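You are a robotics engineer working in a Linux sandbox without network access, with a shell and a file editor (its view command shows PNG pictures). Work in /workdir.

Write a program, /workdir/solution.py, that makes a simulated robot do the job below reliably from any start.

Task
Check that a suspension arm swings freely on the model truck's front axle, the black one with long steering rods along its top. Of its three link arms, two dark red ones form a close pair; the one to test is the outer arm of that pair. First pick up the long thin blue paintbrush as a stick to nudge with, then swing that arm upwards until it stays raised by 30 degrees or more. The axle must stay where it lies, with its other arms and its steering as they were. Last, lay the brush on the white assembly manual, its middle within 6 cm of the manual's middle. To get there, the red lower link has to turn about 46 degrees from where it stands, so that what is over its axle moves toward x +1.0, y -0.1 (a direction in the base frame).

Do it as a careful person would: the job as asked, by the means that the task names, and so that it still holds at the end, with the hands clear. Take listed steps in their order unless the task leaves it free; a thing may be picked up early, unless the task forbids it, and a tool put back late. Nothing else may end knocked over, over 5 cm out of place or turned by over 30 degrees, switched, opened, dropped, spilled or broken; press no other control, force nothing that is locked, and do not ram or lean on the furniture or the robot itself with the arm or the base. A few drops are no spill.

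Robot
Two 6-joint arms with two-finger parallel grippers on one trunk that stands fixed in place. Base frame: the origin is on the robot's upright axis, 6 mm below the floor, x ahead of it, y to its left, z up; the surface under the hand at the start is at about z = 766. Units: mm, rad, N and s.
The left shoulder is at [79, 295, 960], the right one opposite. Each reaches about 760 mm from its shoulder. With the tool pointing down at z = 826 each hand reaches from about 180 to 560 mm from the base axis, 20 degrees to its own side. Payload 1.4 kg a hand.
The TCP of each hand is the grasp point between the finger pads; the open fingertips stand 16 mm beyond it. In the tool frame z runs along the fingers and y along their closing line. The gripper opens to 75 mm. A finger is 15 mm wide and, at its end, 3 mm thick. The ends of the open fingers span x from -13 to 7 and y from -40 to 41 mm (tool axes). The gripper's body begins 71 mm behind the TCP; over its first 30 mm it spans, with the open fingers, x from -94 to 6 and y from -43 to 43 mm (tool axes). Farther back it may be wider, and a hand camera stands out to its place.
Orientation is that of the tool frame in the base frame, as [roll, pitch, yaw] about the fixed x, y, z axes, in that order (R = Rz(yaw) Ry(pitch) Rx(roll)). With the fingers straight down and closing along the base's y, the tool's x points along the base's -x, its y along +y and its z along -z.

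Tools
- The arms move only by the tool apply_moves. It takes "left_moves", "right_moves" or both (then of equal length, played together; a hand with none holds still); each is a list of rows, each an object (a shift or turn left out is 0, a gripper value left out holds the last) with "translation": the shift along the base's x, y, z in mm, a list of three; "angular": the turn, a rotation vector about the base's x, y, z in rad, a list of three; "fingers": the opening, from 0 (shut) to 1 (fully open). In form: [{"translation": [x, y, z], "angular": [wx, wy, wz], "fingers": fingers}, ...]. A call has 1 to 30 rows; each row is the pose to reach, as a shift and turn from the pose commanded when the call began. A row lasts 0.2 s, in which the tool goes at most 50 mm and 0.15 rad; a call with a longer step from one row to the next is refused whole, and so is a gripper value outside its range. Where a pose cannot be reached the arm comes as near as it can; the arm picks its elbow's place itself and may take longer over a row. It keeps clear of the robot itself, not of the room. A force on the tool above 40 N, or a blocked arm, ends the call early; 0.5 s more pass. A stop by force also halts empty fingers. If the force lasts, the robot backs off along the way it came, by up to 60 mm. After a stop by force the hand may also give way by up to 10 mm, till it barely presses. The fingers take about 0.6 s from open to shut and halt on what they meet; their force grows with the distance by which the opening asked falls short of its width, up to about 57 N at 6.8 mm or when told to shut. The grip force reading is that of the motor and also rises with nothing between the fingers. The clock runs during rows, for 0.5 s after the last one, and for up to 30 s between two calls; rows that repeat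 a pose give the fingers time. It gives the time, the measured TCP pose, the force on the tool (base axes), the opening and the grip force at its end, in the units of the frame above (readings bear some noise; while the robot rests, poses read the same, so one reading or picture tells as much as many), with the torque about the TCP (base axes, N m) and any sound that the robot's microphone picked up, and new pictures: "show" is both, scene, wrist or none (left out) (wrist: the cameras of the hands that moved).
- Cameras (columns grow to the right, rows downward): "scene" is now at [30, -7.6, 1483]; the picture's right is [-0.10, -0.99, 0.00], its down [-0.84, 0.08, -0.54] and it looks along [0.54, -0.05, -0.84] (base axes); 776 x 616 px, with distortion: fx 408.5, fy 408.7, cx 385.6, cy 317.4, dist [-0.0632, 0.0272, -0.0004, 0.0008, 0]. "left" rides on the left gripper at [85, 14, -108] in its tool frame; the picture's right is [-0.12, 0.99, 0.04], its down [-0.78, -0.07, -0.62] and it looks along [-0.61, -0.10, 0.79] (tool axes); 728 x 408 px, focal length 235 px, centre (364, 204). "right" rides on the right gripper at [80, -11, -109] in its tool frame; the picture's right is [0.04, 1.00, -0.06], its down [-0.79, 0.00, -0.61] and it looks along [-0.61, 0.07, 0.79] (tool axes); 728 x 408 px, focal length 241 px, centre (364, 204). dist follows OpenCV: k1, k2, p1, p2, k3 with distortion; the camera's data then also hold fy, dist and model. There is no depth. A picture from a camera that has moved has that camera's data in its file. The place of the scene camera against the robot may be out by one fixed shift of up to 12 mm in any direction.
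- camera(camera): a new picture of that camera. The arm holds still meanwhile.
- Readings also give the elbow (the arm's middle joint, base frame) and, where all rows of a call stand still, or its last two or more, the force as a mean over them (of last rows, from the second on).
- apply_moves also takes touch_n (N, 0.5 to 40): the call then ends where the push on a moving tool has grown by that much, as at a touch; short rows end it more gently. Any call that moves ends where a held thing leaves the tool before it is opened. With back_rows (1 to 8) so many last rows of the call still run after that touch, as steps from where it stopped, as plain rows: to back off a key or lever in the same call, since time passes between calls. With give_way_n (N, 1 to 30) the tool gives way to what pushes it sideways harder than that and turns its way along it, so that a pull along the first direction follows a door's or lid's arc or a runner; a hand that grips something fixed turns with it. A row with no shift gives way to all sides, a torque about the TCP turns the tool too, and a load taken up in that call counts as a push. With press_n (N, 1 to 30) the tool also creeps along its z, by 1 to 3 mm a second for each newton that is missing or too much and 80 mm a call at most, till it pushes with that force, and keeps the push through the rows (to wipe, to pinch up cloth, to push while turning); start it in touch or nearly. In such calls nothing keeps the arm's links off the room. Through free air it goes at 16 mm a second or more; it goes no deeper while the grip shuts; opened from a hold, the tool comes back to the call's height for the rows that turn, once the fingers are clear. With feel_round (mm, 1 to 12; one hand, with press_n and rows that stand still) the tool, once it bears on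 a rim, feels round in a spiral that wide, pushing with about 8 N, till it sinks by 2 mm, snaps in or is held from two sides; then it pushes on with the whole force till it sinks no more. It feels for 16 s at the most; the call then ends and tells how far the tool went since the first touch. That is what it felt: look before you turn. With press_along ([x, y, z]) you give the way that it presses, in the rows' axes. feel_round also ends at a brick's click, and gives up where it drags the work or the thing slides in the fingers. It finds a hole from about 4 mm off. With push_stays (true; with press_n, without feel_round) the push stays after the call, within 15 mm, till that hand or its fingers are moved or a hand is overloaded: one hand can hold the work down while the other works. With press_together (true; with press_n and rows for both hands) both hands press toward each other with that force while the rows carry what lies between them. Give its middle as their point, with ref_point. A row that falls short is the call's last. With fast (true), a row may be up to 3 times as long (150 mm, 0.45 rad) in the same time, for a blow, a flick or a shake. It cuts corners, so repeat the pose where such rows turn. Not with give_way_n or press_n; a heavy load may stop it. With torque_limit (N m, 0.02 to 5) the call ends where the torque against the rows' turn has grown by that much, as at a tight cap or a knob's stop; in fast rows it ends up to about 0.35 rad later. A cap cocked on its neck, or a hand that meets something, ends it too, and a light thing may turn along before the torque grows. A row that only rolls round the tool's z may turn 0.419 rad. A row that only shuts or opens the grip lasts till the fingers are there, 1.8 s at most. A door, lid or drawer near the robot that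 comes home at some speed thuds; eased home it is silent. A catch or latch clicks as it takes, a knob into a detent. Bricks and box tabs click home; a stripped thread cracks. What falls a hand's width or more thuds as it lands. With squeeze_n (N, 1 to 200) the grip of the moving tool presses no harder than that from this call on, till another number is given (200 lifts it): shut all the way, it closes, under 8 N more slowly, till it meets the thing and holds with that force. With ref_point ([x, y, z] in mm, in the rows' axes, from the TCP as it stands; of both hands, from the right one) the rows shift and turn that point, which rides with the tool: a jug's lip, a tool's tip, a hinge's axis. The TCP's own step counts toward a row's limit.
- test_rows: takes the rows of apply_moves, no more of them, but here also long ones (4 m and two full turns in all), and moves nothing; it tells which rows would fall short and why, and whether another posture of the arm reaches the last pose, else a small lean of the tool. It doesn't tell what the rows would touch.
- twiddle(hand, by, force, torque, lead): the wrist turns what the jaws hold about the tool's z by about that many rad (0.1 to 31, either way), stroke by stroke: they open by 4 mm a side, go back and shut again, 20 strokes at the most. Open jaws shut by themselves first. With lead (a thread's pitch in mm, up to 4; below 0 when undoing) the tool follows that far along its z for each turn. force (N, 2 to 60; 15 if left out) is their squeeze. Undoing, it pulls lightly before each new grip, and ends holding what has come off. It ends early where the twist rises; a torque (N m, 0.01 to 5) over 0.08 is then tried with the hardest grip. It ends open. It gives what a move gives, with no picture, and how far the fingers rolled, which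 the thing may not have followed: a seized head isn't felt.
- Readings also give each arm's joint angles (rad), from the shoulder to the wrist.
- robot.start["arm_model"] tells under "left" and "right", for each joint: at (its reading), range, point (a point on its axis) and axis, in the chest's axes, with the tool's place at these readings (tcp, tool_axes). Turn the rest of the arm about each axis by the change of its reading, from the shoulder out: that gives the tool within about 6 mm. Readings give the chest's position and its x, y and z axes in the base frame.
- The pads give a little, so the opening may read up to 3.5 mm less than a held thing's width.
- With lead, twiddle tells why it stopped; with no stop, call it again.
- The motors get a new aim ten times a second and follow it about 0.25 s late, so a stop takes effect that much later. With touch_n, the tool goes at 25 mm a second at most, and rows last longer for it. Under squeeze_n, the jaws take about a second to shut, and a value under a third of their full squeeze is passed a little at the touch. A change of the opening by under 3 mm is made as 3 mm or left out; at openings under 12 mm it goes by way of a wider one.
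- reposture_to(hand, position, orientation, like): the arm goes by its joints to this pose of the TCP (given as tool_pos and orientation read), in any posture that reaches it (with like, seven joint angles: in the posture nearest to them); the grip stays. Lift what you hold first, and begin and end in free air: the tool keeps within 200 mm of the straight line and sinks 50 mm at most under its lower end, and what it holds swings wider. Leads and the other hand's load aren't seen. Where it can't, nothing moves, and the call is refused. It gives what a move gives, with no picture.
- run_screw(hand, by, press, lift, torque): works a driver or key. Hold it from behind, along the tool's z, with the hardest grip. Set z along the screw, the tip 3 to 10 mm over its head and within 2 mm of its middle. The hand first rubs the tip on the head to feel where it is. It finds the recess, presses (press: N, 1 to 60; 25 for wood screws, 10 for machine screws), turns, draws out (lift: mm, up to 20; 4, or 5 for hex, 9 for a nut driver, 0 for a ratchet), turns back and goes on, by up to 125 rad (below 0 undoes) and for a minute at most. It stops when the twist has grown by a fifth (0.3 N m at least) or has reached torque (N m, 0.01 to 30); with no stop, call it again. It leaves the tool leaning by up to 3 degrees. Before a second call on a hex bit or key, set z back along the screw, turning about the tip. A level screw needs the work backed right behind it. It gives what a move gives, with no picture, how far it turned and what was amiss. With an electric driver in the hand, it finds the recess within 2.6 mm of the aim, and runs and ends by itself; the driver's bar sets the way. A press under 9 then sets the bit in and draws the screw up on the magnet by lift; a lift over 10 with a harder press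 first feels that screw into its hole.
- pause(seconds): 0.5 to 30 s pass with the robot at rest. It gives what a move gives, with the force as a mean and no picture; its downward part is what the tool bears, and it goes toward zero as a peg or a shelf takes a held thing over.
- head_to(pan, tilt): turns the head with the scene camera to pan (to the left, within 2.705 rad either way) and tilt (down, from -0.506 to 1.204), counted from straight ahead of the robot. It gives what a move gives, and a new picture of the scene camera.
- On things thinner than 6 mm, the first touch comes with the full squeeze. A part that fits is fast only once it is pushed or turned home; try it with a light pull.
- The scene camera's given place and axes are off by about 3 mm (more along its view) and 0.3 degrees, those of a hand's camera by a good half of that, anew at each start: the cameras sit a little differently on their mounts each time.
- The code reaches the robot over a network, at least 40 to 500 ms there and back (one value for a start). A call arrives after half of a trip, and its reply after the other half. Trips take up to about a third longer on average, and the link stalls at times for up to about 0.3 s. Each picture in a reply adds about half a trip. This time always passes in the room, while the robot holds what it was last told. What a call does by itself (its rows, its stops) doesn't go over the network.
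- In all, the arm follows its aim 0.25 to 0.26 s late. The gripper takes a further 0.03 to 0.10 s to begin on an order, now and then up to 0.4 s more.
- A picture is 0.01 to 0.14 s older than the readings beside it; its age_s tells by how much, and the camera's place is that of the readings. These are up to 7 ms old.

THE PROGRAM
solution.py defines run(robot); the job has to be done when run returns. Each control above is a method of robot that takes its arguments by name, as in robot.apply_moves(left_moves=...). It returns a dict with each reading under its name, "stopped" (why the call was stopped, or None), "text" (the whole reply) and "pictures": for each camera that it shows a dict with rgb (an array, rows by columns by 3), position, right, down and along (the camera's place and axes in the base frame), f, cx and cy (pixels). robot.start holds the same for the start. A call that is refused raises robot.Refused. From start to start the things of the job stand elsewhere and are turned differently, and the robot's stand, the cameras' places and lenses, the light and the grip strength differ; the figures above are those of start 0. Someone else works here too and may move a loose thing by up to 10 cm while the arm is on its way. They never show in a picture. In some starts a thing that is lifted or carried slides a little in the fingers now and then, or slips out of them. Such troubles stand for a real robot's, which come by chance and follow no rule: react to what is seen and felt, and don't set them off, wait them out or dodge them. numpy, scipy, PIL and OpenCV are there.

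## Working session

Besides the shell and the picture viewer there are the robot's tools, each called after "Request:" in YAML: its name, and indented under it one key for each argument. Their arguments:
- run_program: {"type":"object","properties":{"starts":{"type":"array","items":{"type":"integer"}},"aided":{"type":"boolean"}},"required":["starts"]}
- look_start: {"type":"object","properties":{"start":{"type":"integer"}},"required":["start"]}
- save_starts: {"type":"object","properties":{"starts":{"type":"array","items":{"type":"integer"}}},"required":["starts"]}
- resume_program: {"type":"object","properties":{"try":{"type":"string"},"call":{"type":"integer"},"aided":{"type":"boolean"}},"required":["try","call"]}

Start 0 reads:
t: 0.0
left_tool_pos: [325.5, 226.3, 1000.4]
left_orientation: [-3.142, 0.012, 3.141]
left_contact_force: [0.2, -0.2, -0.4]
left_ft_torque: [-0.02, -0.02, -0.02]
left_grip_width: 74.9
left_grip_force: 0.1
left_joint angles: [0.236, 0.168, 0.0, 1.562, 1.401, 1.574, 0.236]
left_elbow: [122.0, 285.0, 1220.0]
right_tool_pos: [324.3, -81.2, 953.7]
right_orientation: [-3.138, 0.005, -3.136]
right_contact_force: [0.4, -0.2, -0.1]
right_ft_torque: [-0.01, 0.0, 0.0]
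right_grip_width: 74.9
right_grip_force: 0.0
right_joint angles: [0.62, 0.41, 0.0, 1.433, 1.297, 1.576, 0.616]
right_elbow: [162.0, -226.9, 1202.1]
chest position: [-0.1, -0.0, 959.8]
chest axes: [[1.0, 0.0005, 0.0], [-0.0005, 1.0, 0.0], [0.0, 0.0, 1.0]]
head pan, tilt: [-0.099, 0.997]
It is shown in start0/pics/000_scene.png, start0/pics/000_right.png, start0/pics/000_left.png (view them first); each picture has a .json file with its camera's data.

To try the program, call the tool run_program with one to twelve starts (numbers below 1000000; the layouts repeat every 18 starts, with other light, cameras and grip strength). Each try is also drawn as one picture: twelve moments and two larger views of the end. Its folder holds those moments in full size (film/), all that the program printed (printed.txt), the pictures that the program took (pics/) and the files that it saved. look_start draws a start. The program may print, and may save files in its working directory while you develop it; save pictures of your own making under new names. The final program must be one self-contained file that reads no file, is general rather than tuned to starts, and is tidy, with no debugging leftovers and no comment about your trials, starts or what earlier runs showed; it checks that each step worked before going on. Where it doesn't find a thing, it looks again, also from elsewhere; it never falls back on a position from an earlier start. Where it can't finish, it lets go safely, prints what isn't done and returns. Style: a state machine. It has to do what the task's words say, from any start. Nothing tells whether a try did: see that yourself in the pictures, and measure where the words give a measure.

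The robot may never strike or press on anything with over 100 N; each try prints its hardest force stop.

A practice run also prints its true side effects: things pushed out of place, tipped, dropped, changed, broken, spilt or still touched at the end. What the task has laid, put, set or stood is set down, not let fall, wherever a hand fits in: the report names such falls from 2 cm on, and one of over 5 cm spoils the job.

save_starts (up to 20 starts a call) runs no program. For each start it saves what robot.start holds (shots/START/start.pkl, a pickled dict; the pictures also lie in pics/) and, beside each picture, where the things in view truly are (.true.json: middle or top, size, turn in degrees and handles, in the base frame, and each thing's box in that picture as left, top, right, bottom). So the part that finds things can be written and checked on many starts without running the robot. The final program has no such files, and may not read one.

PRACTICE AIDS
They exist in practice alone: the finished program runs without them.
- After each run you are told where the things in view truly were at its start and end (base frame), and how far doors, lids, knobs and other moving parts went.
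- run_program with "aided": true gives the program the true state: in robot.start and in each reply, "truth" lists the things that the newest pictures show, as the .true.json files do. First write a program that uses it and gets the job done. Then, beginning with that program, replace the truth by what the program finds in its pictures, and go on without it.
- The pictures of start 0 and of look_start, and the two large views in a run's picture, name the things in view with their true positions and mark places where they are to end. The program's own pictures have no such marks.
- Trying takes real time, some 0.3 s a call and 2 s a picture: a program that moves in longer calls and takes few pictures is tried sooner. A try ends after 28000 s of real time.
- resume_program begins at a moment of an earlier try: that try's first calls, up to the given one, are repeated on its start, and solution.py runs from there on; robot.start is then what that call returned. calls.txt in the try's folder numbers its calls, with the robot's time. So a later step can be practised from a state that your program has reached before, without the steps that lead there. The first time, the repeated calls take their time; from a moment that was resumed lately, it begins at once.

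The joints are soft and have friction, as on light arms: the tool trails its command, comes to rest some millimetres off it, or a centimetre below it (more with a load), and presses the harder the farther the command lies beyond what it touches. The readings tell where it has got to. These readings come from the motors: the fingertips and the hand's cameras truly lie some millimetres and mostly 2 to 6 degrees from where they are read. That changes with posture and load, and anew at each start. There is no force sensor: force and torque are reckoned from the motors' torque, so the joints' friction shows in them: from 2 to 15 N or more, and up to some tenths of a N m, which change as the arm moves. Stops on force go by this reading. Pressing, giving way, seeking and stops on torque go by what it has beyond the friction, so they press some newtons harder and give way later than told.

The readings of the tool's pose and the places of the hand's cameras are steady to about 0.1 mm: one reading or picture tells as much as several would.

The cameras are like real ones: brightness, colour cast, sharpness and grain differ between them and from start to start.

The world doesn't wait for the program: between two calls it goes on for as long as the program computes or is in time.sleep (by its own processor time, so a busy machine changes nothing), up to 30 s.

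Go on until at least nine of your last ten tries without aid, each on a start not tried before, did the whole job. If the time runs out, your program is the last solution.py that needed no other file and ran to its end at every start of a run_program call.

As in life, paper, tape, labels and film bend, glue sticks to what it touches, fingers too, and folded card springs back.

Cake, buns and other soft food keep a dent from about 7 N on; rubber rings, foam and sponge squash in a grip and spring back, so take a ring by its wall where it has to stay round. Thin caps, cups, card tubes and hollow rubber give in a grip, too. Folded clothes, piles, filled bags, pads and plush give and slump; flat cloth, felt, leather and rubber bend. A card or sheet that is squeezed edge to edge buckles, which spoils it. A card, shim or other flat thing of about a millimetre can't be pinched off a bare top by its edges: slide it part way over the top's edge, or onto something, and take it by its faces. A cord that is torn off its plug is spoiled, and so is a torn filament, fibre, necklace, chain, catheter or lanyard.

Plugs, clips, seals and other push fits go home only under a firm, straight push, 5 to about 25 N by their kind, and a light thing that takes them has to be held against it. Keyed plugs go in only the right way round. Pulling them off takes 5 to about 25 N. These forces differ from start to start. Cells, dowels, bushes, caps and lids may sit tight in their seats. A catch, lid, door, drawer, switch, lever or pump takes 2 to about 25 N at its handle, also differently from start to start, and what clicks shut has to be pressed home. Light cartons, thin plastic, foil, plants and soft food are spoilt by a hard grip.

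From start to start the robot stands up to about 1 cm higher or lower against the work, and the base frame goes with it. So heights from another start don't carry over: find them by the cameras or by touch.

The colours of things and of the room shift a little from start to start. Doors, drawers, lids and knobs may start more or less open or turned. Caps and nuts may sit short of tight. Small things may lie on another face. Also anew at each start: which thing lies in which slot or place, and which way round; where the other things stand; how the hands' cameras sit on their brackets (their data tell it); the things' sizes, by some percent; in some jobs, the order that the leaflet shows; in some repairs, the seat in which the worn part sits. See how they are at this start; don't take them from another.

```bash
cd /workdir; ls -laR . | head -50; cat start0/pics/*.json; nproc; python3 -c "import cv2, scipy, numpy, sys; print(sys.version, cv2.__version__, scipy.__version__, numpy.__version__)"
```

```text
.:
total 16
drwxr-xr-x  4 agent agent 4096 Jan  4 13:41 .
drwxr-xr-x 22 root  root  4096 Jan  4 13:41 ..
drwxr-xr-x  2 agent agent 4096 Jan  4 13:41 pics
drwxr-xr-x  3 agent agent 4096 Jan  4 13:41 start0

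./pics:
total 8
drwxr-xr-x 2 agent agent 4096 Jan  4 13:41 .
drwxr-xr-x 4 agent agent 4096 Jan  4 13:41 ..

./start0:
total 12
drwxr-xr-x 3 agent agent 4096 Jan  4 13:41 .
drwxr-xr-x 4 agent agent 4096 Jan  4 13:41 ..
drwxr-xr-x 2 agent agent 4096 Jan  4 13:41 pics

./start0/pics:
total 1492
drwxr-xr-x 2 agent agent   4096 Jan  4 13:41 .
drwxr-xr-x 3 agent agent   4096 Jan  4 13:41 ..
-rw-r--r-- 1 agent agent    198 Jan  1  1970 000_left.json
-rw-r--r-- 1 agent agent 356004 Jan  1  1970 000_left.png
-rw-r--r-- 1 agent agent    195 Jan  1  1970 000_right.json
-rw-r--r-- 1 agent agent 443987 Jan  1  1970 000_right.png
-rw-r--r-- 1 agent agent    272 Jan  1  1970 000_scene.json
-rw-r--r-- 1 agent agent 702549 Jan  1  1970 000_scene.png
{"position": [238.4, 239.7, 1107.5], "right": [0.1237, 0.9917, -0.0351], "down": [0.7748, -0.0744, 0.6278], "along": [0.6199, -0.1049, -0.7776], "f": 235.1, "cx": 364.0, "cy": 204.0, "age_s": 0.027}{"position": [243.5, -91.7, 1063.2], "right": [-0.0467, 0.9976, 0.0507], "down": [0.7887, 0.0058, 0.6148], "along": [0.6131, 0.0687, -0.787], "f": 241.1, "cx": 364.0, "cy": 204.0, "age_s": 0.025}{"position": [30.0, -7.6, 1483.0], "right": [-0.0994, -0.995, 0.0], "down": [-0.8353, 0.0835, -0.5435], "along": [0.5408, -0.054, -0.8394], "f": 408.5, "cx": 385.6, "cy": 317.4, "fy": 408.7, "dist": [-0.0632, 0.0272, -0.0004, 0.0008, 0], "model": "radial", "age_s": 0.033}2
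3.13.15 (main, Aug  5 2026, 12:25:43) [GCC 15.3.0] 4.12.0 1.16.1 2.3.5
```

View /workdir/start0/pics/000_scene.png

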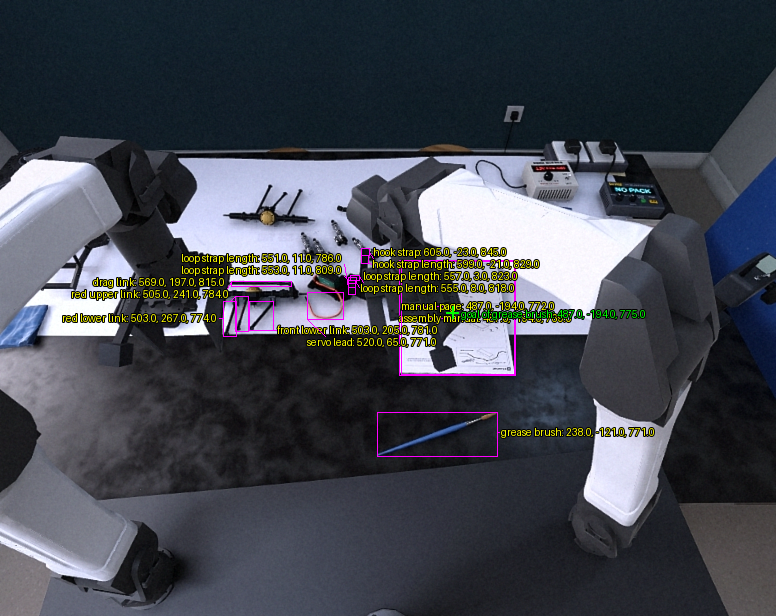

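View /workdir/start0/pics/000_right.png

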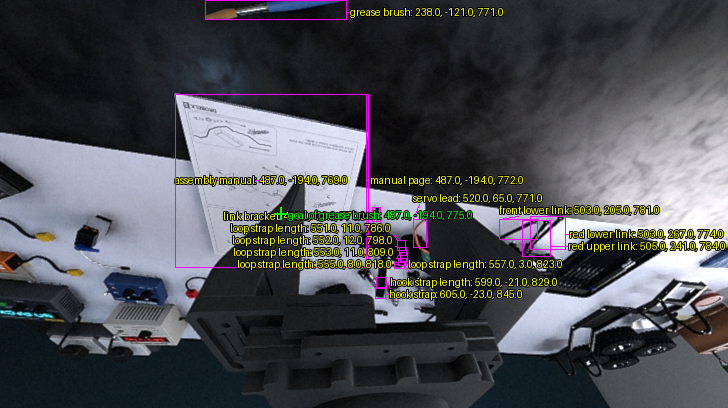

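View /workdir/start0/pics/000_left.png

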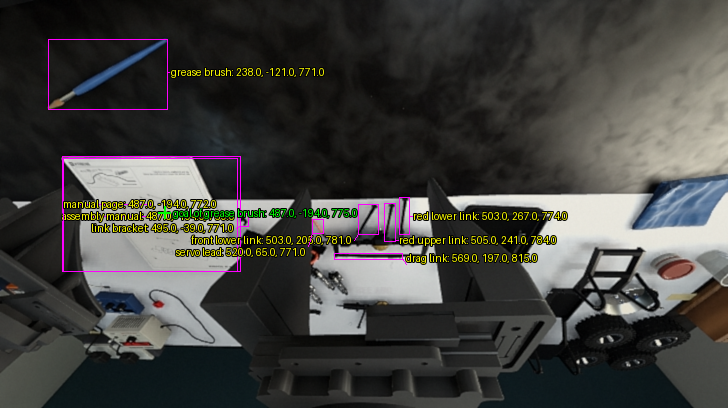

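Request:
save_starts:
  starts: [0,1,2,3,4,5,6,7,8,9,10,11,12,13,14,15,16,17]

```text
shots/0: start.pkl, pics/000_scene.true.json, pics/000_right.true.json, pics/000_left.true.json
shots/1: start.pkl, pics/000_scene.true.json, pics/000_right.true.json, pics/000_left.true.json
shots/2: start.pkl, pics/000_scene.true.json, pics/000_right.true.json, pics/000_left.true.json
shots/3: start.pkl, pics/000_scene.true.json, pics/000_right.true.json, pics/000_left.true.json
shots/4: start.pkl, pics/000_scene.true.json, pics/000_right.true.json, pics/000_left.true.json
shots/5: start.pkl, pics/000_scene.true.json, pics/000_right.true.json, pics/000_left.true.json
shots/6: start.pkl, pics/000_scene.true.json, pics/000_right.true.json, pics/000_left.true.json
shots/7: start.pkl, pics/000_scene.true.json, pics/000_right.true.json, pics/000_left.true.json
shots/8: start.pkl, pics/000_scene.true.json, pics/000_right.true.json, pics/000_left.true.json
shots/9: start.pkl, pics/000_scene.true.json, pics/000_right.true.json, pics/000_left.true.json
shots/10: start.pkl, pics/000_scene.true.json, pics/000_right.true.json, pics/000_left.true.json
shots/11: start.pkl, pics/000_scene.true.json, pics/000_right.true.json, pics/000_left.true.json
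shots/12: start.pkl, pics/000_scene.true.json, pics/000_right.true.json, pics/000_left.true.json
shots/13: start.pkl, pics/000_scene.true.json, pics/000_right.true.json, pics/000_left.true.json
shots/14: start.pkl, pics/000_scene.true.json, pics/000_right.true.json, pics/000_left.true.json
shots/15: start.pkl, pics/000_scene.true.json, pics/000_right.true.json, pics/000_left.true.json
shots/16: start.pkl, pics/000_scene.true.json, pics/000_right.true.json, pics/000_left.true.json
shots/17: start.pkl, pics/000_scene.true.json, pics/000_right.true.json, pics/000_left.true.json
```

```bash
cd /workdir; ls shots/0 shots/0/pics; cat shots/0/pics/000_scene.true.json; python3 -c "
import pickle,pprint
d=pickle.load(open('shots/0/start.pkl','rb'))
for k,v in d.items():
    if k=='pictures':
        for c,p in v.items(): print(c,{a:(b if a!='rgb' else b.shape) for a,b in p.items()})
    else: print(k, ':', v)
"
```

```text
shots/0:
pics
start.pkl

shots/0/pics:
000_left.json
000_left.png
000_left.true.json
000_right.json
000_right.png
000_right.true.json
000_scene.json
000_scene.png
000_scene.true.json
{"time_s": 0.0, "things": [{"name": "grease brush", "centre": [238.0, -121.0, 771.0], "size": [225.0, 9.0, 10.0], "yaw": -77.0, "tilt": 0, "foot_top_z": [766.0, 776.0], "box": [377, 412, 497, 456]}, {"name": "red lower link", "centre": [503.0, 267.0, 774.0], "handles": [[501.0, 267.0, 774.0]], "moves": "turns", "axis": [0.1, 0.99, 0.0], "pivot": [554.0, 259.0, 773.0], "now": -0.8, "shut_open": [0.0, 53.0], "box": [223, 301, 236, 336]}, {"name": "assembly manual", "centre": [487.0, -194.0, 769.0], "size": [216.0, 279.0, 6.0], "yaw": -97.0, "tilt": 0, "foot_top_z": [766.0, 772.0], "box": [399, 260, 515, 375]}, {"name": "link bracket", "centre": [495.0, -39.0, 771.0], "size": [21.0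, 12.0, 11.0], "yaw": 5.0, "tilt": 0, "foot_top_z": [766.0, 777.0]}, {"name": "manual page", "centre": [487.0, -194.0, 772.0], "corners": [[612.0, -317.0, 772.0], [638.0, -104.0, 773.0], [362.0, -71.0, 773.0], [336.0, -284.0, 772.0]], "top_z": 773.0, "own_corners": [[362.0, -71.0, 773.0], [336.0, -284.0, 772.0], [612.0, -317.0, 772.0], [638.0, -104.0, 773.0]], "lies_open": 1.0, "box": [401, 261, 514, 374]}, {"name": "loop strap length", "centre": [557.0, 3.0, 823.0], "moves": "turns", "axis": [-0.57, -0.82, 0.0], "pivot": [556.0, 6.0, 821.0], "now": -0.0, "shut_open": [0.0, 75.0], "box": [350, 275, 359, 280]}, {"name": "loop strap length", "centre": [555.0, 8.0, 818.0], "moves": "turns", "axis": [-0.57, -0.82, 0.0], "pivot": [554.0, 10.0, 814.0], "now": -0.0, "shut_open": [0.0, 75.0], "box": [348, 277, 356, 283]}, {"name": "red upper link", "centre": [505.0, 241.0, 784.0], "handles": [[507.0, 241.0, 784.0]], "moves": "turns", "axis": [0.1, 0.99, 0.0], "pivot": [550.0, 229.0, 795.0], "now": -0.6, "shut_open": [0.0, 55.0], "box": [235, 296, 248, 331]}, {"name": "front lower link", "centre": [503.0, 205.0, 781.0], "handles": [[500.0, 207.0, 781.0]], "moves": "turns", "axis": [0.1, 0.99, 0.0], "pivot": [546.0, 180.0, 773.0], "now": -0.6, "shut_open": [0.0, 45.0], "box": [249, 301, 273, 330]}, {"name": "loop strap length", "centre": [553.0, 11.0, 809.0], "moves": "turns", "axis": [-0.57, -0.82, 0.0], "pivot": [552.0, 12.0, 803.0], "now": -0.1, "shut_open": [0.0, 75.0], "box": [348, 280, 355, 287]}, {"name": "loop strap length", "centre": [552.0, 12.0, 798.0], "moves": "turns", "axis": [-0.57, -0.82, 0.0], "pivot": [551.0, 12.0, 794.0], "now": -0.1, "shut_open": [0.0, 75.0]}, {"name": "loop strap length", "centre": [551.0, 11.0, 786.0], "moves": "turns", "axis": [-0.57, -0.82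, 0.0], "pivot": [552.0, 11.0, 778.0], "now": -0.0, "shut_open": [0.0, 75.0], "box": [348, 287, 355, 294]}, {"name": "servo lead", "centre": [520.0, 65.0, 771.0], "corners": [[553.0, 43.0, 785.0], [543.0, 106.0, 770.0], [507.0, 90.0, 768.0], [511.0, 40.0, 768.0]], "top_z": 785.0, "box": [307, 292, 343, 319]}, {"name": "hook strap", "centre": [605.0, -23.0, 845.0], "handles": [[605.0, -24.0, 846.0]], "moves": "turns", "axis": [-0.22, -0.98, 0.0], "pivot": [602.0, -22.0, 837.0], "now": -0.0, "shut_open": [0.0, 75.0], "box": [361, 248, 369, 255]}, {"name": "hook strap length", "centre": [599.0, -21.0, 829.0], "moves": "turns", "axis": [-0.22, -0.98, 0.0], "pivot": [595.0, -19.0, 821.0], "now": -0.0, "shut_open": [0.0, 75.0], "box": [361, 255, 368, 263]}, {"name": "drag link", "centre": [569.0, 197.0, 815.0], "handles": [[574.0, 236.0, 815.0]], "moves": "turns", "axis": [-0.61, 0.06, 0.79], "pivot": [561.0, 137.0, 816.0], "now": 0.4, "shut_open": [0.0, -70.0], "box": [231, 281, 291, 286]}]}stopped : None
text : t: 0.0
left_tool_pos: [325.5, 226.3, 1000.4]
left_orientation: [-3.142, 0.012, 3.141]
left_contact_force: [0.2, -0.2, -0.4]
left_ft_torque: [-0.02, -0.02, -0.02]
left_grip_width: 74.9
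left_grip_force: 0.1
left_joint angles: [0.236, 0.168, 0.0, 1.562, 1.401, 1.574, 0.236]
left_elbow: [122.0, 285.0, 1220.0]
right_tool_pos: [324.3, -81.2, 953.7]
right_orientation: [-3.138, 0.005, -3.136]
right_contact_force: [0.4, -0.2, -0.1]
right_ft_torque: [-0.01, 0.0, 0.0]
right_grip_width: 74.9
right_grip_force: 0.0
right_joint angles: [0.62, 0.41, 0.0, 1.433, 1.297, 1.576, 0.616]
right_elbow: [162.0, -226.9, 1202.1]
chest position: [-0.1, -0.0, 959.8]
chest axes: [[1.0, 0.0005, 0.0], [-0.0005, 1.0, 0.0], [0.0, 0.0, 1.0]]
head pan, tilt: [-0.099, 0.997]
t : 0.0
left_tool_pos : [325.5, 226.3, 1000.4]
left_orientation : [-3.142, 0.012, 3.141]
left_contact_force : [0.2, -0.2, -0.4]
left_ft_torque : [-0.02, -0.02, -0.02]
left_grip_width : 74.9
left_grip_force : 0.1
left_joint angles : [0.236, 0.168, 0.0, 1.562, 1.401, 1.574, 0.236]
left_elbow : [122.0, 285.0, 1220.0]
right_tool_pos : [324.3, -81.2, 953.7]
right_orientation : [-3.138, 0.005, -3.136]
right_contact_force : [0.4, -0.2, -0.1]
right_ft_torque : [-0.01, 0.0, 0.0]
right_grip_width : 74.9
right_grip_force : 0.0
right_joint angles : [0.62, 0.41, 0.0, 1.433, 1.297, 1.576, 0.616]
right_elbow : [162.0, -226.9, 1202.1]
chest position : [-0.1, -0.0, 959.8]
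chest axes : [[1.0, 0.0005, 0.0], [-0.0005, 1.0, 0.0], [0.0, 0.0, 1.0]]
head pan, tilt : [-0.099, 0.997]
scene {'position': array([  30. ,   -7.6, 1483. ]), 'right': array([-0.0994, -0.995 ,  0.    ]), 'down': array([-0.8353,  0.0835, -0.5435]), 'along': array([ 0.5408, -0.054 , -0.8394]), 'f': 408.5, 'cx': 385.6, 'cy': 317.4, 'fy': 408.7, 'dist': array([-0.0632,  0.0272, -0.0004,  0.0008,  0.    ]), 'model': 'radial', 'age_s': 0.033, 'rgb': (616, 776, 3)}
right {'position': array([ 243.5,  -91.7, 1063.2]), 'right': array([-0.0467,  0.9976,  0.0507]), 'down': array([0.7887, 0.0058, 0.6148]), 'along': array([ 0.6131,  0.0687, -0.787 ]), 'f': 241.1, 'cx': 364.0, 'cy': 204.0, 'age_s': 0.025, 'rgb': (408, 728, 3)}
left {'position': array([ 238.4,  239.7, 1107.5]), 'right': array([ 0.1237,  0.9917, -0.0351]), 'down': array([ 0.7748, -0.0744,  0.6278]), 'along': array([ 0.6199, -0.1049, -0.7776]), 'f': 235.1, 'cx': 364.0, 'cy': 204.0, 'age_s': 0.027, 'rgb': (408, 728, 3)}
arm_model : {'left': {'at': [0.23614, 0.1672, 0.0, 1.56137, 1.40132, 1.57411, 0.23475], 'range': [[-2.58309, 3.01942], [-1.53589, 2.05949], [0.0, 0.0], [0.03491, 3.05433], [-1.53589, 1.53589], [0.03491, 3.10669], [-2.05949, 2.05949]], 'point': [[60.0, 300.0, -40.9], [79.4, 295.3, 0.0], [79.4, 295.3, 0.0], [122.1, 285.0, 260.3], [366.6, 226.2, 281.1], [405.8, 216.8, 207.6], [367.8, 226.1, 171.8]], 'axis': [[0.0, 0.0, -1.0], [0.2339, 0.9723, 0.0], [0.0, 0.0, 0.0], [0.2339, 0.9723, 0.0], [0.2339, 0.9723, 0.0], [0.9722, -0.2339, 0.0118], [-0.0123, -0.0004, 0.9999]], 'slides': [False, False, False, False, False, False, False], 'tcp': [325.5, 226.2, 40.3], 'tool_axes': [[-0.9999, 0.0013, -0.0123], [0.0013, 1.0, 0.0005], [0.0123, 0.0004, -0.9999]]}, 'right': {'at': [0.61994, 0.40963, 0.0, 1.43274, 1.29626, 1.57656,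 0.61575], 'range': [[-2.58309, 3.01942], [-1.53589, 2.05949], [0.0, 0.0], [0.03491, 3.05433], [-1.53589, 1.53589], [0.03491, 3.10669], [-2.05949, 2.05949]], 'point': [[60.0, -300.0, -40.9], [76.3, -288.4, 0.0], [76.3, -288.4, 0.0], [161.8, -227.3, 242.2], [367.0, -80.8, 234.2], [399.4, -57.7, 160.3], [367.4, -80.8, 124.9]], 'axis': [[0.0, 0.0, 1.0], [-0.581, 0.8139, 0.0], [0.0, 0.0, 0.0], [-0.581, 0.8139, 0.0], [-0.581, 0.8139, 0.0], [-0.8139, -0.581, -0.003], [0.0058, -0.003, -1.0]], 'slides': [False, False, False, False, False, False, False], 'tcp': [324.2, -81.4, -6.3], 'tool_axes': [[-1.0, -0.0042, -0.0058], [-0.0042, 1.0, -0.003], [0.0058, -0.003, -1.0]]}}
```

```bash
cd /workdir; cat > summ.py <<'E'
import json,pickle,sys,numpy as np
for s in map(int,sys.argv[1:]):
    d=pickle.load(open(f'shots/{s}/start.pkl','rb'))
    T={}
    for c in ['left','right','scene']:
        for t in json.load(open(f'shots/{s}/pics/000_{c}.true.json'))['things']: T[t['name']]=t
    print('---',s,d['left_tool_pos'],d['right_tool_pos'],d['head pan, tilt'],d['scene']['position'],d['scene']['f'],d['left']['f'],d['right']['f'],d['chest position'])
    for n in ['grease brush','assembly manual']:
        t=T.get(n); print('  ',n,t and (t['centre'],t['size'],t['yaw'],t['foot_top_z']))
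    for n in ['red lower link','red upper link','front lower link','drag link']:
        t=T.get(n); print('  ',n,t and (t['centre'],t['pivot'],t['axis'],t['now'],t['shut_open']))
E
python3 summ.py $(seq 0 17)
python3 -c "
from PIL import Image
for k in range(3):
    W=Image.new('RGB',(776*3,616*2))
    for i in range(6):
        W.paste(Image.open(f'shots/{k*6+i}/pics/000_scene.png'),(776*(i%3),616*(i//3)))
    W.save(f'pics/m{k}.png')
"
```

```text
Traceback (most recent call last):
  File "/workdir/summ.py", line 7, in <module>
    print('---',s,d['left_tool_pos'],d['right_tool_pos'],d['head pan, tilt'],d['scene']['position'],d['scene']['f'],d['left']['f'],d['right']['f'],d['chest position'])
                                                                             ~^^^^^^^^^
KeyError: 'scene'
```

View /workdir/pics/m0.png

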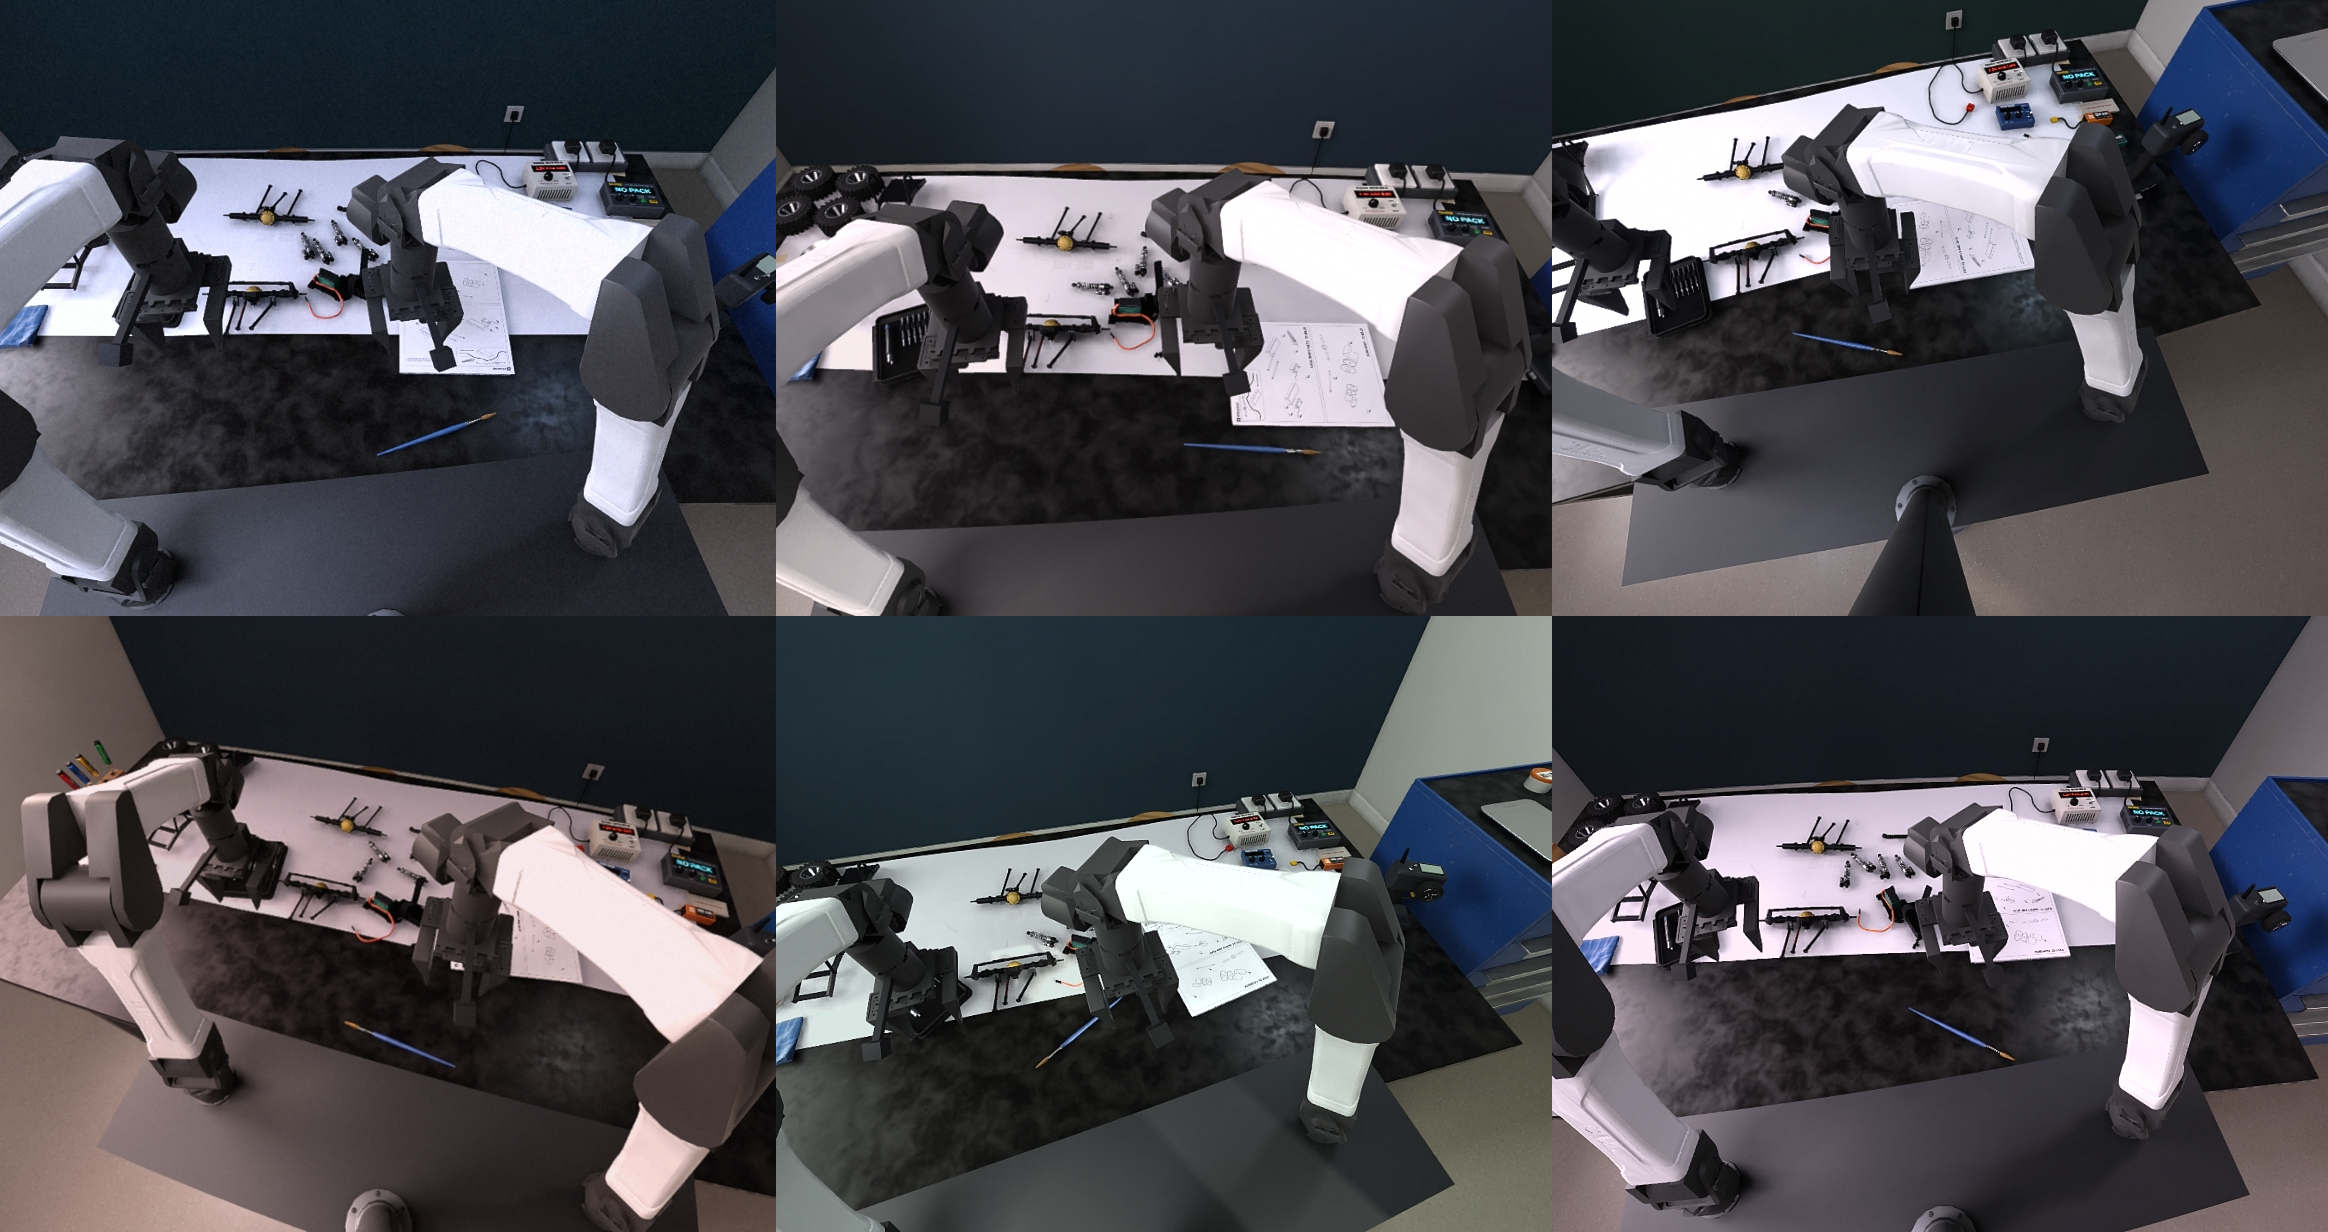

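```bash
cd /workdir; sed -i "s/d\['scene'\]/d['pictures']['scene']/g; s/d\['left'\]/d['pictures']['left']/g; s/d\['right'\]/d['pictures']['right']/g" summ.py; python3 summ.py $(seq 0 17)
```

```text
--- 0 [325.5, 226.3, 1000.4] [324.3, -81.2, 953.7] [-0.099, 0.997] [  30.    -7.6 1483. ] 408.5 235.1 241.1 [-0.1, -0.0, 959.8]
   grease brush ([238.0, -121.0, 771.0], [225.0, 9.0, 10.0], -77.0, [766.0, 776.0])
   assembly manual ([487.0, -194.0, 769.0], [216.0, 279.0, 6.0], -97.0, [766.0, 772.0])
   red lower link ([503.0, 267.0, 774.0], [554.0, 259.0, 773.0], [0.1, 0.99, 0.0], -0.8, [0.0, 53.0])
   red upper link ([505.0, 241.0, 784.0], [550.0, 229.0, 795.0], [0.1, 0.99, 0.0], -0.6, [0.0, 55.0])
   front lower link ([503.0, 205.0, 781.0], [546.0, 180.0, 773.0], [0.1, 0.99, 0.0], -0.6, [0.0, 45.0])
   drag link ([569.0, 197.0, 815.0], [561.0, 137.0, 816.0], [-0.61, 0.06, 0.79], 0.4, [0.0, -70.0])
--- 1 [325.8, 219.9, 947.7] [323.7, -76.9, 952.6] [-0.068, 0.965] [  32.5   -5.3 1485.4] 456.0 292.1 285.8 [-0.2, -0.1, 960.2]
   grease brush ([280.0, -164.0, 764.0], [225.0, 9.0, 10.0], -98.0, [759.0, 769.0])
   assembly manual ([418.0, -288.0, 762.0], [216.0, 279.0, 6.0], 175.0, [759.0, 765.0])
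   red lower link ([474.0, 226.0, 768.0], [525.0, 218.0, 766.0], [0.09, 1.0, 0.0], -0.8, [0.0, 53.0])
   red upper link ([475.0, 200.0, 777.0], [520.0, 188.0, 788.0], [0.09, 1.0, 0.0], -0.6, [0.0, 55.0])
   front lower link ([474.0, 164.0, 774.0], [517.0, 140.0, 766.0], [0.09, 1.0, 0.0], -0.6, [0.0, 45.0])
   drag link ([540.0, 157.0, 809.0], [532.0, 96.0, 809.0], [-0.61, 0.06, 0.79], 0.4, [0.0, -70.0])
--- 2 [315.3, 401.0, 923.1] [271.1, 19.8, 943.9] [-0.171, 1.175] [  15.5  -10.6 1470.5] 374.1 278.3 248.4 [0.1, -0.1, 960.0]
   grease brush ([254.0, 111.0, 762.0], [225.0, 9.0, 10.0], -111.0, [757.0, 767.0])
   assembly manual ([464.0, -162.0, 760.0], [216.0, 279.0, 6.0], 1.0, [757.0, 763.0])
   red lower link ([424.0, 327.0, 765.0], [475.0, 330.0, 764.0], [-0.1, 0.99, 0.0], -0.8, [0.0, 53.0])
   red upper link ([431.0, 302.0, 775.0], [477.0, 299.0, 786.0], [-0.1, 0.99, 0.0], -0.6, [0.0, 55.0])
   front lower link None
   drag link None
--- 3 [358.4, 389.5, 927.7] [272.5, -24.4, 986.1] [0.269, 1.0] [  27.4   20.3 1482.7] 373.0 248.9 283.2 [-0.2, 0.0, 960.1]
   grease brush ([226.0, 38.0, 767.0], [225.0, 9.0, 10.0], 84.0, [762.0, 771.0])
   assembly manual ([537.0, -153.0, 765.0], [216.0, 279.0, 6.0], -172.0, [762.0, 767.0])
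   red lower link ([461.0, 348.0, 770.0], [512.0, 346.0, 769.0], [-0.01, 1.0, 0.0], -0.8, [0.0, 53.0])
   red upper link ([465.0, 323.0, 779.0], [511.0, 316.0, 790.0], [-0.01, 1.0, 0.0], -0.6, [0.0, 55.0])
   front lower link ([467.0, 287.0, 777.0], [513.0, 267.0, 769.0], [-0.01, 1.0, 0.0], -0.6, [0.0, 45.0])
   drag link ([533.0, 287.0, 811.0], [533.0, 226.0, 811.0], [-0.61, -0.01, 0.79], 0.4, [0.0, -70.0])
--- 4 [379.6, 246.9, 923.9] [263.6, -66.3, 982.2] [-0.326, 0.887] [  33.4  -26.9 1491.7] 367.4 257.2 285.0 [0.1, -0.0, 960.1]
   grease brush ([369.0, 27.0, 763.0], [225.0, 9.0, 10.0], 116.0, [758.0, 768.0])
   assembly manual ([472.0, -293.0, 761.0], [216.0, 279.0, 6.0], 95.0, [758.0, 764.0])
   red lower link ([494.0, 192.0, 766.0], [545.0, 184.0, 765.0], [0.11, 0.99, 0.0], -0.8, [0.0, 53.0])
   red upper link ([495.0, 167.0, 776.0], [540.0, 154.0, 787.0], [0.11, 0.99, 0.0], -0.6, [0.0, 55.0])
   front lower link ([493.0, 130.0, 773.0], [536.0, 105.0, 765.0], [0.11, 0.99, 0.0], -0.6, [0.0, 45.0])
   drag link ([559.0, 122.0, 807.0], [551.0, 62.0, 808.0], [-0.61, 0.07, 0.79], 0.4, [0.0, -70.0])
--- 5 [407.4, 283.1, 924.4] [319.5, -94.0, 921.8] [-0.169, 0.969] [  31.2  -13.2 1485.1] 384.3 235.2 276.8 [-0.0, -0.1, 960.2]
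   grease brush ([259.0, -84.0, 760.0], [225.0, 9.0, 10.0], -127.0, [755.0, 765.0])
   assembly manual ([534.0, -255.0, 758.0], [216.0, 279.0, 6.0], 85.0, [755.0, 761.0])
   red lower link ([505.0, 258.0, 763.0], [556.0, 249.0, 762.0], [0.12, 0.99, 0.0], -0.8, [0.0, 53.0])
   red upper link ([506.0, 232.0, 773.0], [551.0, 219.0, 784.0], [0.12, 0.99, 0.0], -0.6, [0.0, 55.0])
   front lower link ([503.0, 196.0, 770.0], [546.0, 171.0, 762.0], [0.12, 0.99, 0.0], -0.6, [0.0, 45.0])
   drag link ([569.0, 187.0, 804.0], [560.0, 127.0, 805.0], [-0.61, 0.07, 0.79], 0.4, [0.0, -70.0])
--- 6 [261.3, 334.4, 944.5] [269.8, 36.3, 922.2] [0.379, 0.895] [  31.4   30.7 1491. ] 323.9 268.7 286.2 [-0.1, -0.1, 960.0]
   grease brush ([351.0, 73.0, 760.0], [225.0, 9.0, 10.0], 26.0, [756.0, 765.0])
   assembly manual ([582.0, -114.0, 758.0], [216.0, 279.0, 6.0], -175.0, [756.0, 761.0])
   red lower link ([446.0, 369.0, 764.0], [497.0, 373.0, 763.0], [-0.11, 0.99, 0.0], -0.8, [0.0, 53.0])
   red upper link ([453.0, 345.0, 773.0], [500.0, 342.0, 784.0], [-0.11, 0.99, 0.0], -0.6, [0.0, 55.0])
   front lower link ([459.0, 309.0, 770.0], [506.0, 294.0, 763.0], [-0.11, 0.99, 0.0], -0.6, [0.0, 45.0])
   drag link ([525.0, 316.0, 805.0], [530.0, 255.0, 805.0], [-0.61, -0.07, 0.79], 0.4, [0.0, -70.0])
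--- 7 [342.8, 251.1, 996.0] [329.2, -48.3, 917.7] [0.003, 1.189] [1.5300e+01 2.0000e-01 1.4697e+03] 421.3 249.9 253.5 [-0.2, -0.1, 960.1]
   grease brush ([183.0, 44.0, 757.0], [225.0, 9.0, 10.0], 113.0, [752.0, 761.0])
   assembly manual ([537.0, -230.0, 755.0], [216.0, 279.0, 6.0], 86.0, [752.0, 757.0])
   red lower link ([493.0, 282.0, 760.0], [544.0, 275.0, 759.0], [0.09, 1.0, 0.0], -0.8, [0.0, 53.0])
   red upper link ([495.0, 257.0, 769.0], [540.0, 245.0, 780.0], [0.09, 1.0, 0.0], -0.6, [0.0, 55.0])
   front lower link ([493.0, 220.0, 767.0], [537.0, 196.0, 759.0], [0.09, 1.0, 0.0], -0.7, [0.0, 45.0])
   drag link ([559.0, 214.0, 801.0], [552.0, 153.0, 801.0], [-0.61, 0.06, 0.79], 0.4, [0.0, -70.0])
--- 8 [292.3, 266.5, 1005.9] [269.1, -42.3, 946.9] [0.112, 1.002] [  29.6    8.5 1482.6] 476.6 293.7 271.2 [0.0, -0.1, 960.1]
   grease brush ([284.0, 146.0, 759.0], [225.0, 9.0, 10.0], -90.0, [754.0, 763.0])
   assembly manual ([488.0, -201.0, 757.0], [216.0, 279.0, 6.0], -107.0, [754.0, 760.0])
   red lower link ([480.0, 299.0, 762.0], [531.0, 294.0, 761.0], [0.04, 1.0, 0.0], -0.8, [0.0, 53.0])
   red upper link ([483.0, 274.0, 772.0], [529.0, 264.0, 783.0], [0.04, 1.0, 0.0], -0.6, [0.0, 55.0])
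   front lower link ([483.0, 237.0, 769.0], [528.0, 215.0, 761.0], [0.04, 1.0, 0.0], -0.6, [0.0, 45.0])
   drag link ([550.0, 234.0, 803.0], [546.0, 173.0, 804.0], [-0.61, 0.02, 0.79], 0.4, [0.0, -70.0])
--- 9 [331.0, 218.6, 977.1] [329.7, -55.6, 934.4] [0.005, 1.084] [2.3800e+01 4.0000e-01 1.4766e+03] 481.2 254.8 275.2 [0.1, 0.1, 959.9]
   grease brush ([351.0, -34.0, 773.0], [225.0, 9.0, 10.0], -99.0, [768.0, 778.0])
   assembly manual ([547.0, -231.0, 771.0], [216.0, 279.0, 6.0], -4.0, [768.0, 774.0])
   red lower link ([492.0, 256.0, 776.0], [543.0, 253.0, 775.0], [0.01, 1.0, 0.0], -0.8, [0.0, 53.0])
   red upper link ([496.0, 231.0, 786.0], [541.0, 223.0, 797.0], [0.01, 1.0, 0.0], -0.6, [0.0, 55.0])
   front lower link ([497.0, 194.0, 783.0], [542.0, 174.0, 775.0], [0.01, 1.0, 0.0], -0.7, [0.0, 45.0])
   drag link ([563.0, 193.0, 817.0], [561.0, 132.0, 818.0], [-0.61, 0.0, 0.79], 0.4, [0.0, -70.0])
--- 10 [293.3, 263.3, 958.7] [271.6, -5.9, 936.1] [-0.175, 0.923] [  34.2  -14.1 1488.7] 365.0 270.7 256.2 [0.0, 0.1, 960.0]
   grease brush ([349.0, 65.0, 774.0], [225.0, 9.0, 10.0], 140.0, [769.0, 779.0])
   assembly manual ([558.0, -195.0, 772.0], [216.0, 279.0, 6.0], 98.0, [769.0, 775.0])
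   red lower link ([460.0, 298.0, 778.0], [511.0, 301.0, 776.0], [-0.11, 0.99, 0.0], -0.8, [0.0, 53.0])
   red upper link ([466.0, 273.0, 787.0], [513.0, 270.0, 798.0], [-0.11, 0.99, 0.0], -0.6, [0.0, 55.0])
   front lower link ([472.0, 237.0, 784.0], [519.0, 222.0, 776.0], [-0.11, 0.99, 0.0], -0.7, [0.0, 45.0])
   drag link ([538.0, 243.0, 819.0], [543.0, 182.0, 819.0], [-0.61, -0.06, 0.79], 0.4, [0.0, -70.0])
--- 11 [281.8, 177.1, 1008.9] [327.4, -67.1, 934.6] [0.047, 0.96] [  32.9    3.7 1485.8] 342.6 255.3 285.3 [-0.0, 0.1, 960.2]
   grease brush ([342.0, -108.0, 773.0], [225.0, 9.0, 10.0], -123.0, [768.0, 778.0])
   assembly manual ([581.0, -216.0, 771.0], [216.0, 279.0, 6.0], 95.0, [768.0, 774.0])
   red lower link ([460.0, 284.0, 776.0], [511.0, 284.0, 775.0], [-0.06, 1.0, 0.0], -1.1, [0.0, 53.0])
   red upper link None
   front lower link None
   drag link None
--- 12 [381.8, 418.7, 926.1] [271.6, -30.0, 952.1] [0.084, 1.201] [  14.    5. 1469.] 434.2 255.0 245.4 [0.0, -0.1, 960.0]
   grease brush ([305.0, 2.0, 765.0], [225.0, 9.0, 10.0], 176.0, [760.0, 770.0])
   assembly manual ([460.0, -185.0, 763.0], [216.0, 279.0, 6.0], -81.0, [760.0, 766.0])
   red lower link ([436.0, 312.0, 768.0], [487.0, 310.0, 767.0], [-0.02, 1.0, 0.0], -0.8, [0.0, 53.0])
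   red upper link ([441.0, 286.0, 778.0], [487.0, 280.0, 789.0], [-0.02, 1.0, 0.0], -0.6, [0.0, 55.0])
   front lower link ([443.0, 250.0, 775.0], [489.0, 231.0, 767.0], [-0.02, 1.0, 0.0], -0.6, [0.0, 45.0])
   drag link None
--- 13 [396.4, 259.3, 931.1] [269.5, -32.6, 931.2] [-0.237, 1.052] [  24.2  -17.  1478.8] 391.1 289.9 296.7 [-0.2, 0.1, 960.1]
   grease brush ([238.0, -38.0, 770.0], [225.0, 9.0, 10.0], -163.0, [765.0, 775.0])
   assembly manual ([456.0, -276.0, 768.0], [216.0, 279.0, 6.0], 77.0, [765.0, 771.0])
   red lower link ([467.0, 249.0, 774.0], [518.0, 244.0, 772.0], [0.05, 1.0, 0.0], -0.8, [0.0, 53.0])
   red upper link ([470.0, 223.0, 783.0], [516.0, 213.0, 794.0], [0.05, 1.0, 0.0], -0.6, [0.0, 55.0])
   front lower link ([470.0, 187.0, 780.0], [514.0, 165.0, 772.0], [0.05, 1.0, 0.0], -0.6, [0.0, 45.0])
   drag link ([536.0, 183.0, 815.0], [532.0, 122.0, 815.0], [-0.61, 0.03, 0.79], 0.4, [0.0, -70.0])
--- 14 [320.3, 231.5, 1012.6] [327.0, -64.4, 923.9] [0.075, 1.11] [  21.6    5.1 1474.8] 398.7 250.3 250.3 [-0.1, 0.2, 960.1]
   grease brush ([238.0, -77.0, 762.0], [225.0, 9.0, 10.0], -99.0, [757.0, 767.0])
   assembly manual ([473.0, -259.0, 760.0], [216.0, 279.0, 6.0], -89.0, [757.0, 763.0])
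   red lower link ([498.0, 266.0, 765.0], [549.0, 259.0, 764.0], [0.09, 1.0, 0.0], -0.8, [0.0, 53.0])
   red upper link ([500.0, 240.0, 775.0], [545.0, 228.0, 786.0], [0.09, 1.0, 0.0], -0.6, [0.0, 55.0])
   front lower link None
   drag link None
--- 15 [326.1, 286.0, 919.3] [271.6, -8.5, 976.0] [-0.052, 1.094] [  22.9   -3.5 1475.8] 422.7 295.4 287.2 [-0.0, -0.0, 960.2]
   grease brush ([276.0, 24.0, 758.0], [225.0, 9.0, 10.0], 82.0, [753.0, 763.0])
   assembly manual ([481.0, -218.0, 756.0], [216.0, 279.0, 6.0], -82.0, [753.0, 759.0])
   red lower link ([446.0, 295.0, 761.0], [497.0, 295.0, 760.0], [-0.04, 1.0, 0.0], -0.8, [0.0, 53.0])
   red upper link ([451.0, 270.0, 771.0], [497.0, 264.0, 782.0], [-0.04, 1.0, 0.0], -0.6, [0.0, 55.0])
   front lower link ([454.0, 234.0, 768.0], [501.0, 216.0, 760.0], [-0.04, 1.0, 0.0], -0.6, [0.0, 45.0])
   drag link ([521.0, 236.0, 802.0], [521.0, 175.0, 803.0], [-0.61, -0.02, 0.79], 0.4, [0.0, -70.0])
--- 16 [379.6, 304.9, 931.6] [268.2, -43.6, 970.4] [-0.342, 1.182] [  12.4  -20.7 1470.1] 419.4 286.8 277.3 [-0.1, 0.0, 960.1]
   grease brush ([243.0, 57.0, 771.0], [225.0, 9.0, 10.0], -49.0, [766.0, 776.0])
   assembly manual ([467.0, -267.0, 769.0], [216.0, 279.0, 6.0], 88.0, [766.0, 772.0])
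   red lower link ([463.0, 239.0, 775.0], [514.0, 235.0, 773.0], [0.04, 1.0, 0.0], -0.8, [0.0, 53.0])
   red upper link ([466.0, 214.0, 784.0], [511.0, 204.0, 795.0], [0.04, 1.0, 0.0], -0.6, [0.0, 55.0])
   front lower link ([466.0, 178.0, 781.0], [511.0, 156.0, 773.0], [0.04, 1.0, 0.0], -0.6, [0.0, 45.0])
   drag link ([532.0, 174.0, 816.0], [528.0, 113.0, 816.0], [-0.61, 0.03, 0.79], 0.4, [0.0, -70.0])
--- 17 [362.9, 209.0, 927.3] [322.9, -79.9, 927.7] [-0.279, 1.007] [  26.8  -20.9 1482.2] 393.0 235.8 256.8 [0.1, 0.0, 960.1]
   grease brush ([329.0, -52.0, 766.0], [225.0, 9.0, 10.0], -103.0, [761.0, 771.0])
   assembly manual ([519.0, -239.0, 764.0], [216.0, 279.0, 6.0], 2.0, [761.0, 767.0])
   red lower link ([489.0, 257.0, 770.0], [540.0, 253.0, 768.0], [0.03, 1.0, 0.0], -0.8, [0.0, 53.0])
   red upper link ([493.0, 231.0, 779.0], [538.0, 222.0, 790.0], [0.03, 1.0, 0.0], -0.6, [0.0, 55.0])
   front lower link ([493.0, 195.0, 776.0], [538.0, 174.0, 768.0], [0.03, 1.0, 0.0], -0.6, [0.0, 45.0])
   drag link ([560.0, 193.0, 811.0], [556.0, 132.0, 811.0], [-0.61, 0.02, 0.79], 0.4, [0.0, -70.0])
```

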